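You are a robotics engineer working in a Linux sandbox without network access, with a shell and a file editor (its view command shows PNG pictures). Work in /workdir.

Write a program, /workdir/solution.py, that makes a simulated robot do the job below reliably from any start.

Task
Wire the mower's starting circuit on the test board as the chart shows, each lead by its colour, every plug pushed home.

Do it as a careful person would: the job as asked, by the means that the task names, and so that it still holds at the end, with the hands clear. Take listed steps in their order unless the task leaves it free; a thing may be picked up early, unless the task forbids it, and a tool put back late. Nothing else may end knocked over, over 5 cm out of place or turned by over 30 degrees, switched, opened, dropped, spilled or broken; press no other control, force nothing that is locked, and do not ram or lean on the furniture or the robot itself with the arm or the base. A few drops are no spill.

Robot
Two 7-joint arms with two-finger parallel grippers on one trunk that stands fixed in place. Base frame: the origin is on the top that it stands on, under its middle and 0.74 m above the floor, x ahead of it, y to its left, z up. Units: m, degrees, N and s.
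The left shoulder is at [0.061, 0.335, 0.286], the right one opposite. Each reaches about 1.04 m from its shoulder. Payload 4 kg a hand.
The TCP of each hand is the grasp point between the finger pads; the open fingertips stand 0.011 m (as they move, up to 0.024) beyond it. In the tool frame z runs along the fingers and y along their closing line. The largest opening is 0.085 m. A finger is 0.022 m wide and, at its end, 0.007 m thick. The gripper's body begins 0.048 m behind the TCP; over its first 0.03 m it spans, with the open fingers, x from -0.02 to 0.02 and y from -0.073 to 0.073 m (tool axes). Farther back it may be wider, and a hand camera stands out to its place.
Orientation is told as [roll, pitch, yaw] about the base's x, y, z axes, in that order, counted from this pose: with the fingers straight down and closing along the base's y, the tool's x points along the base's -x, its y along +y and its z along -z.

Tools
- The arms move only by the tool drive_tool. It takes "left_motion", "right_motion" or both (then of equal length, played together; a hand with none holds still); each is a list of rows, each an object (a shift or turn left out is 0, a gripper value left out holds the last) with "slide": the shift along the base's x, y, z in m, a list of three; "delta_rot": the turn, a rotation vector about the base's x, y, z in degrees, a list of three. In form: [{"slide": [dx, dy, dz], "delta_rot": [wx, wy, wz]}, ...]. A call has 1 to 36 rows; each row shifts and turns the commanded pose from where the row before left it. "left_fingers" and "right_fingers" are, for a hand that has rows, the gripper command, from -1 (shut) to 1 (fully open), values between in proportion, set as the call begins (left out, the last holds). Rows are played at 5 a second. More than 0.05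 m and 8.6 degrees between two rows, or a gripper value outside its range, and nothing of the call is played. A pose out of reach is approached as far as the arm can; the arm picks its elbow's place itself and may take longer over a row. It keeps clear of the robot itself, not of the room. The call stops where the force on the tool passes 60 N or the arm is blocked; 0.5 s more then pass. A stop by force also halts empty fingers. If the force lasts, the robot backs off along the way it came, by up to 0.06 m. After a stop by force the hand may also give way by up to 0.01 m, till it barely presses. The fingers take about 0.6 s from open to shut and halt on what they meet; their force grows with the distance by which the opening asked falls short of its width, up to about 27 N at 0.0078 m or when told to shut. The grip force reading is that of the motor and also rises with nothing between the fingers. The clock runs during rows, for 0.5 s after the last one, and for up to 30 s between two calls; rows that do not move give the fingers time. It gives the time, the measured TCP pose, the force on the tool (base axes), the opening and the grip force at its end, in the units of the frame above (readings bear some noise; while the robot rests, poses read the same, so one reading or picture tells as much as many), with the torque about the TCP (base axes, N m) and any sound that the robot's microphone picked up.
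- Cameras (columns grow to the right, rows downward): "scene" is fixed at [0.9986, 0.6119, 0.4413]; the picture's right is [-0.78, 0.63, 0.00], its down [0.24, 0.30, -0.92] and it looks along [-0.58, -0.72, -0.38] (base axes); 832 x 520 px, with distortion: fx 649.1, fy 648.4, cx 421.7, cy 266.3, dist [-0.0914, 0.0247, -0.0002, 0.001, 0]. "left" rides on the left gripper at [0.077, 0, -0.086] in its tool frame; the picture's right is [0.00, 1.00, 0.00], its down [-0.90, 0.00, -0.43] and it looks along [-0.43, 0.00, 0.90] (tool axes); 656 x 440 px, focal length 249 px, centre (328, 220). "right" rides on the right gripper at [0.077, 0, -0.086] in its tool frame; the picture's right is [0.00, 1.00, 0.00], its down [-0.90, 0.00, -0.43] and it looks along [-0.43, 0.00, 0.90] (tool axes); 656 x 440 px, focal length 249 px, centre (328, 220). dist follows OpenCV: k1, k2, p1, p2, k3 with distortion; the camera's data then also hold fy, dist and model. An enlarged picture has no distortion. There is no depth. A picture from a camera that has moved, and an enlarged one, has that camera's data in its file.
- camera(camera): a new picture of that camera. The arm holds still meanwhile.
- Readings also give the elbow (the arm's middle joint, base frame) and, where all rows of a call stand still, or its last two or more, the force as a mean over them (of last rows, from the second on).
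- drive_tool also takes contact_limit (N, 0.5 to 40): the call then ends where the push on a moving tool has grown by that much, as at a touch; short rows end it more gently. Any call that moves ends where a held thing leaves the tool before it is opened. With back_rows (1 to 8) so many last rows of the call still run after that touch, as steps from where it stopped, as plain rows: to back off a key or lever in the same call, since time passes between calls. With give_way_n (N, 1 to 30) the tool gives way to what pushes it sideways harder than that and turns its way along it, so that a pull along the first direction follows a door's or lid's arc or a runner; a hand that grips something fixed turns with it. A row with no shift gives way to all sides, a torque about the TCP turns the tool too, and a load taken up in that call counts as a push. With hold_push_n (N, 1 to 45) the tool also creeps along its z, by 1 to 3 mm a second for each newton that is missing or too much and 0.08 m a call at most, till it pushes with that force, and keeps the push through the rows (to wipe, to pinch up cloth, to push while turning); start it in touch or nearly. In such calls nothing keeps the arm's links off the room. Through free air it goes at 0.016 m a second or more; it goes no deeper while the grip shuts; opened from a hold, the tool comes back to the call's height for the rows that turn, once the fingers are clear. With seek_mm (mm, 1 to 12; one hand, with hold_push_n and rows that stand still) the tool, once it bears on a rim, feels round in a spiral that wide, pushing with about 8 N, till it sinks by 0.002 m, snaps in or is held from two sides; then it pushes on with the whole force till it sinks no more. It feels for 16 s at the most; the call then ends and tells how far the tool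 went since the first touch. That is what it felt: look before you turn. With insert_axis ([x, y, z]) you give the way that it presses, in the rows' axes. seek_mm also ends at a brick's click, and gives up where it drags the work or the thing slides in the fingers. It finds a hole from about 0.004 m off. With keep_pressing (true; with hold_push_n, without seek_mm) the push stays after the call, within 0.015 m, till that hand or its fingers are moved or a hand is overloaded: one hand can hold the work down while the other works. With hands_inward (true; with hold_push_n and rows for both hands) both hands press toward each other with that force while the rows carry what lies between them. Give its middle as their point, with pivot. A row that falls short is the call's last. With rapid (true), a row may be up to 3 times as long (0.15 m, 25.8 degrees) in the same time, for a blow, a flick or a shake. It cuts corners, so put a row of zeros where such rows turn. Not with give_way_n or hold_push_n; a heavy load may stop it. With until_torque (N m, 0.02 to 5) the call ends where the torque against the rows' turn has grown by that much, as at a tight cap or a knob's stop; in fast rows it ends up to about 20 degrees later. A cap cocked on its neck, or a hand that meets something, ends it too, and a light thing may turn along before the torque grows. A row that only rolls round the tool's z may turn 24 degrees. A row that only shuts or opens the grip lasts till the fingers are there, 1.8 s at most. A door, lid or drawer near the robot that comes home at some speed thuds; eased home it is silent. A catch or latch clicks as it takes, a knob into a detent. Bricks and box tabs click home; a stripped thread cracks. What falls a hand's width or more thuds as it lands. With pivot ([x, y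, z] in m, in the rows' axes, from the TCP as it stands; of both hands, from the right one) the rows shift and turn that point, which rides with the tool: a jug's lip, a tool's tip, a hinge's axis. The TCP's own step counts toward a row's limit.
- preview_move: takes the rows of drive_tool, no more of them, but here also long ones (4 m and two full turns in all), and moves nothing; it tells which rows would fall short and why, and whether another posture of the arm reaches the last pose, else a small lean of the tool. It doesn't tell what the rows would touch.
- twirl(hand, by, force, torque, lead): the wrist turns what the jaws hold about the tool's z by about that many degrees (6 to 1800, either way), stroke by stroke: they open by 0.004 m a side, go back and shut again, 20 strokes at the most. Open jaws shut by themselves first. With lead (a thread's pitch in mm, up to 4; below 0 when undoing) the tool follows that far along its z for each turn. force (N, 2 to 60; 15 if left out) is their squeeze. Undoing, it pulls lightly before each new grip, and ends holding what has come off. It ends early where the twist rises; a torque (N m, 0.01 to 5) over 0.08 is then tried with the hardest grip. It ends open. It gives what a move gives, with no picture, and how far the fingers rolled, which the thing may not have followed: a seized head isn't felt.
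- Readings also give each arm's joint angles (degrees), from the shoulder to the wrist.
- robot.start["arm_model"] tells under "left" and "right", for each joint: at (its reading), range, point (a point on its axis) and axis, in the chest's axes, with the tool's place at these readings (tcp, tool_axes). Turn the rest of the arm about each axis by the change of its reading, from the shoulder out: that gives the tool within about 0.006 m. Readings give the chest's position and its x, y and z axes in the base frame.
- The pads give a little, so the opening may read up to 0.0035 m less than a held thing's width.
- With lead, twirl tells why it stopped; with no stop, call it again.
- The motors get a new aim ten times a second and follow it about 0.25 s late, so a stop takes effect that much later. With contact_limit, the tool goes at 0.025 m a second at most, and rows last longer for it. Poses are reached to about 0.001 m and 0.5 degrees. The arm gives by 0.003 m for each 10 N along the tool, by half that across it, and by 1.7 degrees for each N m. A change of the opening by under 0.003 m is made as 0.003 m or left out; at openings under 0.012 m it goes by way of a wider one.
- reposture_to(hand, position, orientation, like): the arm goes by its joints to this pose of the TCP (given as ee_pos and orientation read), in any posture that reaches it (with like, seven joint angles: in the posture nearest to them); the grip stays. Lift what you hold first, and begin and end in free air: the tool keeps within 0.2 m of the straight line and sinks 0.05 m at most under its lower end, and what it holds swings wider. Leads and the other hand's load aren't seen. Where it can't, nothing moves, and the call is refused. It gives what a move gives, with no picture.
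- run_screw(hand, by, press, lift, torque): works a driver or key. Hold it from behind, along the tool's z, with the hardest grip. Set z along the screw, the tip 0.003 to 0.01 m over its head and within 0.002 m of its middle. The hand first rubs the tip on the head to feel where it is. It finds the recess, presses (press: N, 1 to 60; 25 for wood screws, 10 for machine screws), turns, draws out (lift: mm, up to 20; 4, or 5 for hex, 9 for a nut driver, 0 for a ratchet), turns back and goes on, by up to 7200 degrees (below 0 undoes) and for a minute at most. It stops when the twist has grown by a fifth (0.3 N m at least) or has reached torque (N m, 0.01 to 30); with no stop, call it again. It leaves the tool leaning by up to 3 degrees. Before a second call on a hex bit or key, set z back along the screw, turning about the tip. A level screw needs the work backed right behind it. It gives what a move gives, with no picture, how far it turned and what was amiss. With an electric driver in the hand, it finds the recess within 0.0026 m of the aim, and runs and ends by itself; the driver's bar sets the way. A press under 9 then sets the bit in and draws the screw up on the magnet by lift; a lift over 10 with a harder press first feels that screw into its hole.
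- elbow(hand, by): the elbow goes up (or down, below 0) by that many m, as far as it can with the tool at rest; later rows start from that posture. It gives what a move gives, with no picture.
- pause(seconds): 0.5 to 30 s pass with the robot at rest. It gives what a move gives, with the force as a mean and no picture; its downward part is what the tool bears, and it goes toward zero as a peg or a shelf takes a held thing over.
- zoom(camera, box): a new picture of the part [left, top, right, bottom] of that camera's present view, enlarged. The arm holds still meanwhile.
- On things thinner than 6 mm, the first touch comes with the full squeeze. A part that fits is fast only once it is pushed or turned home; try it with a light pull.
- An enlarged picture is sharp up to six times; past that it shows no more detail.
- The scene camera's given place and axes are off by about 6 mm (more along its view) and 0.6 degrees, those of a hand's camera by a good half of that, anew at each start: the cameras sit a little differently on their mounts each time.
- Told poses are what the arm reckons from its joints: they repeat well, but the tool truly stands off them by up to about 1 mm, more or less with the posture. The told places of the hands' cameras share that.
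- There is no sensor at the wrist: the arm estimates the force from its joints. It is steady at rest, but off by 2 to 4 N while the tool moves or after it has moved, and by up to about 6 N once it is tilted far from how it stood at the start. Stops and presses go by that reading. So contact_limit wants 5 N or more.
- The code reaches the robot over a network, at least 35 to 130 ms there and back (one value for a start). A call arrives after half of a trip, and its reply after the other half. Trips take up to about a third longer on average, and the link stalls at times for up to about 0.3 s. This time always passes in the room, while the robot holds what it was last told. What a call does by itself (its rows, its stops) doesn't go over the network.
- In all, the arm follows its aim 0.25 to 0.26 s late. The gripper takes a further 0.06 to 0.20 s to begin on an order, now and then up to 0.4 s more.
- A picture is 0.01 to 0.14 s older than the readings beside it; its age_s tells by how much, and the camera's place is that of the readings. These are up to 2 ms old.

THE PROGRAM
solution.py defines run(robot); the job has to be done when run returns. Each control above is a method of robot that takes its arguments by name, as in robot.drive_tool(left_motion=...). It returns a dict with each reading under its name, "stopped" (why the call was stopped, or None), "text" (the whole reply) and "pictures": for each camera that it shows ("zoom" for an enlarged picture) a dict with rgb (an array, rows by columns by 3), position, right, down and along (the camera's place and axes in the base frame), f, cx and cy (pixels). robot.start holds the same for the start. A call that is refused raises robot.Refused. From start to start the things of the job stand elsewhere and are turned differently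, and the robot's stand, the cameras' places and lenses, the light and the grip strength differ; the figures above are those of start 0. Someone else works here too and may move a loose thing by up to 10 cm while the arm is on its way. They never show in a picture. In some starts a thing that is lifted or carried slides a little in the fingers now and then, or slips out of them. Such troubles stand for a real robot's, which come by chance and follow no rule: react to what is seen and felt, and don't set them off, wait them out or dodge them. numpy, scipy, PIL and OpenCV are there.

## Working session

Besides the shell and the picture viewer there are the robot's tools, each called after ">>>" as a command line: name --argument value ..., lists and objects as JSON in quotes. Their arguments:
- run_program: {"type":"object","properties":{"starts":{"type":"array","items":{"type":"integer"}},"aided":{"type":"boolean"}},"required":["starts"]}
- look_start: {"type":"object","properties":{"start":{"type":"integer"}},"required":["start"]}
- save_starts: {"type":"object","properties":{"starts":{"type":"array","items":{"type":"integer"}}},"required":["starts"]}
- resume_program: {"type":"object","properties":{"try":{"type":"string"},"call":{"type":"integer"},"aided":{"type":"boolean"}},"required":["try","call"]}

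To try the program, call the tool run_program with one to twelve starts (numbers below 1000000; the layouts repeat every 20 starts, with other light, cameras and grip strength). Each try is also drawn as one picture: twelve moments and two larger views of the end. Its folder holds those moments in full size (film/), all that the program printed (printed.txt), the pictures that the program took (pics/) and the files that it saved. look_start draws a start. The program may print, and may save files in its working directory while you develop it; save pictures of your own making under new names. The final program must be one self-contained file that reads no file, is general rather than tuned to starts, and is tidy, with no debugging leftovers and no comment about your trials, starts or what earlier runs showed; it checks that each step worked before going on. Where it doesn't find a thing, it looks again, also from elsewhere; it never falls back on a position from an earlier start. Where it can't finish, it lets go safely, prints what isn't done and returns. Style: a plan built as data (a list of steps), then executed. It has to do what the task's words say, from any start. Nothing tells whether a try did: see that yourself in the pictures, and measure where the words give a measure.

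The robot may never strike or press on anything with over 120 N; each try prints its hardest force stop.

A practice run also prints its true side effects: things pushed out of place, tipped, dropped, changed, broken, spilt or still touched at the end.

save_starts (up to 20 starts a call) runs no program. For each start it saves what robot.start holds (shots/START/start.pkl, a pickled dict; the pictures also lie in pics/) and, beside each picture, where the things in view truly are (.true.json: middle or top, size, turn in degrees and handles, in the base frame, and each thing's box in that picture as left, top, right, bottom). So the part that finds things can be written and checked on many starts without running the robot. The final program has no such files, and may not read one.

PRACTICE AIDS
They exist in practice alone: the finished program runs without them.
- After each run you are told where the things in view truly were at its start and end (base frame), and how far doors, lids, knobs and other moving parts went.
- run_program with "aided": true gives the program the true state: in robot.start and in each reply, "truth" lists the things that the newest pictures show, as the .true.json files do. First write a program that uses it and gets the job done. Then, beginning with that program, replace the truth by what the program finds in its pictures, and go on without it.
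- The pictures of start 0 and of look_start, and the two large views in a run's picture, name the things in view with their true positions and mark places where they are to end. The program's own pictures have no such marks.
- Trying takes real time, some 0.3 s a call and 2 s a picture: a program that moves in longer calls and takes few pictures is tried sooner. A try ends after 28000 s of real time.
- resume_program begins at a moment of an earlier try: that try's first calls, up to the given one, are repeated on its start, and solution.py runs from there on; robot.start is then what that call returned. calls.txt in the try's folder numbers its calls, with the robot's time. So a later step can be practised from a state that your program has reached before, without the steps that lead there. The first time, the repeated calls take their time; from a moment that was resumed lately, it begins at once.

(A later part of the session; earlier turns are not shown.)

View /tmp/s1.png

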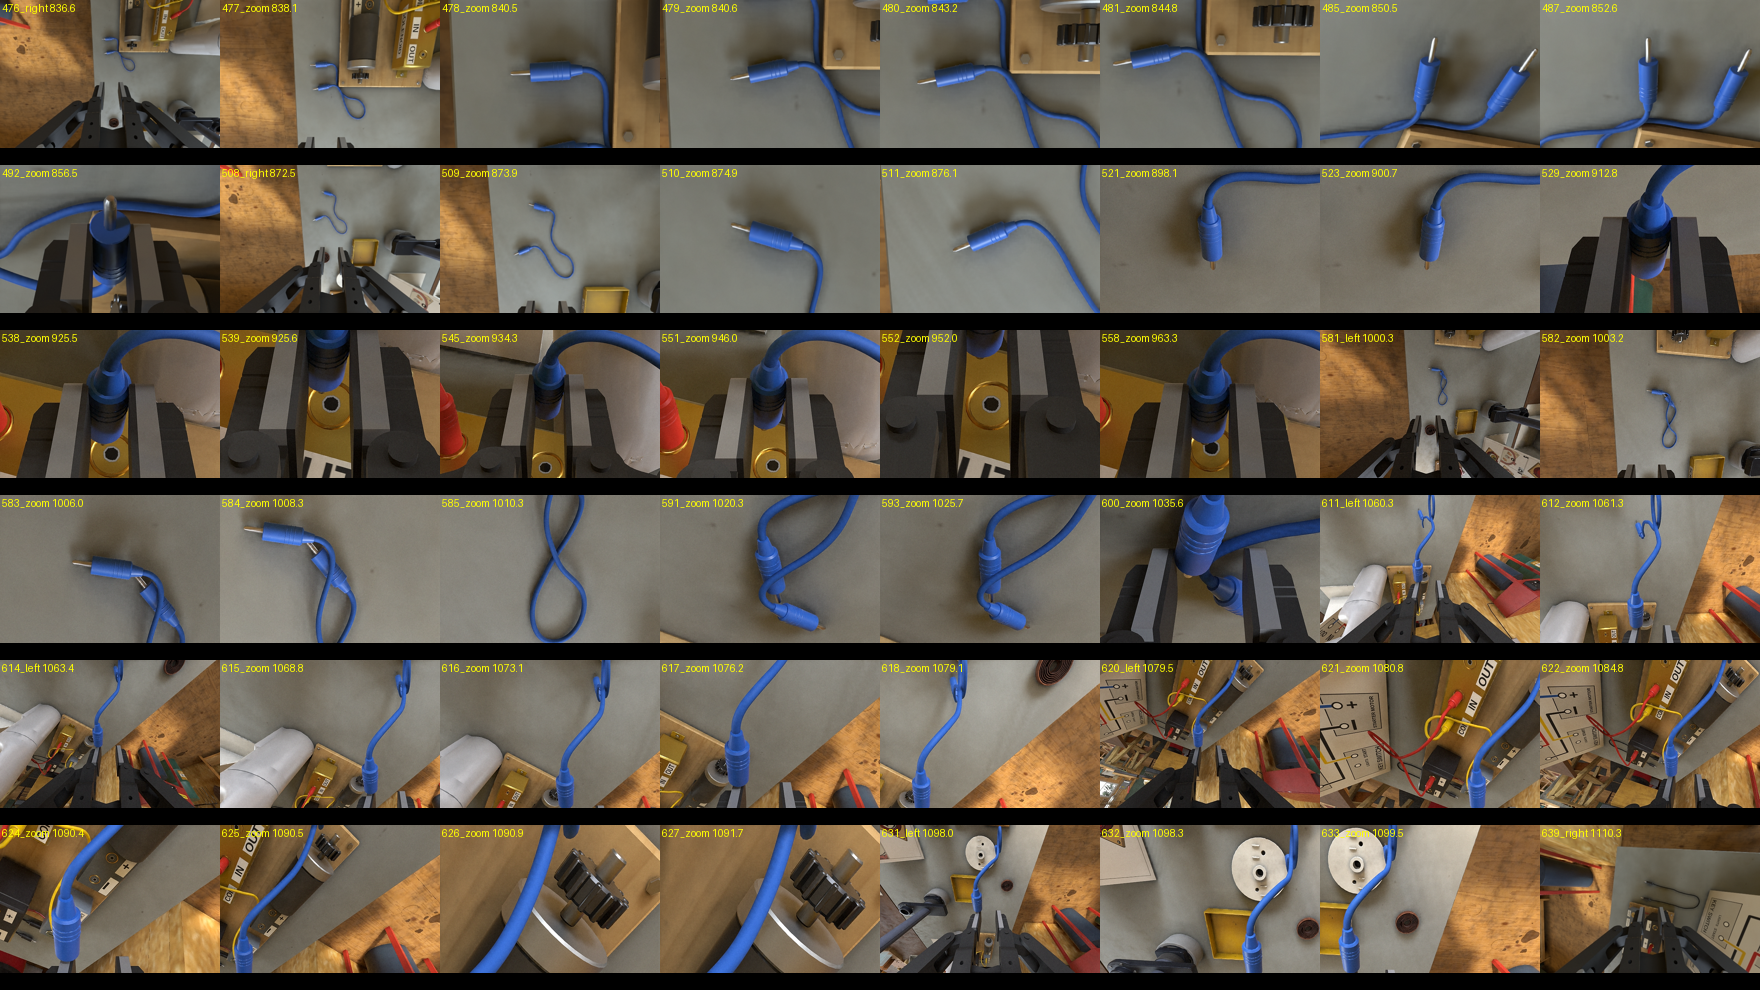

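```bash
cd /workdir; cmp solution.py runs/051_start1031/solution.py && cmp solution.py runs/050_start1012/solution.py && echo "identical to the tested file"; python3 -c "import ast;ast.parse(open('solution.py').read())" && grep -c -E "dev_|note\(|open\(|truth" solution.py
```

```text
identical to the tested file
0
```

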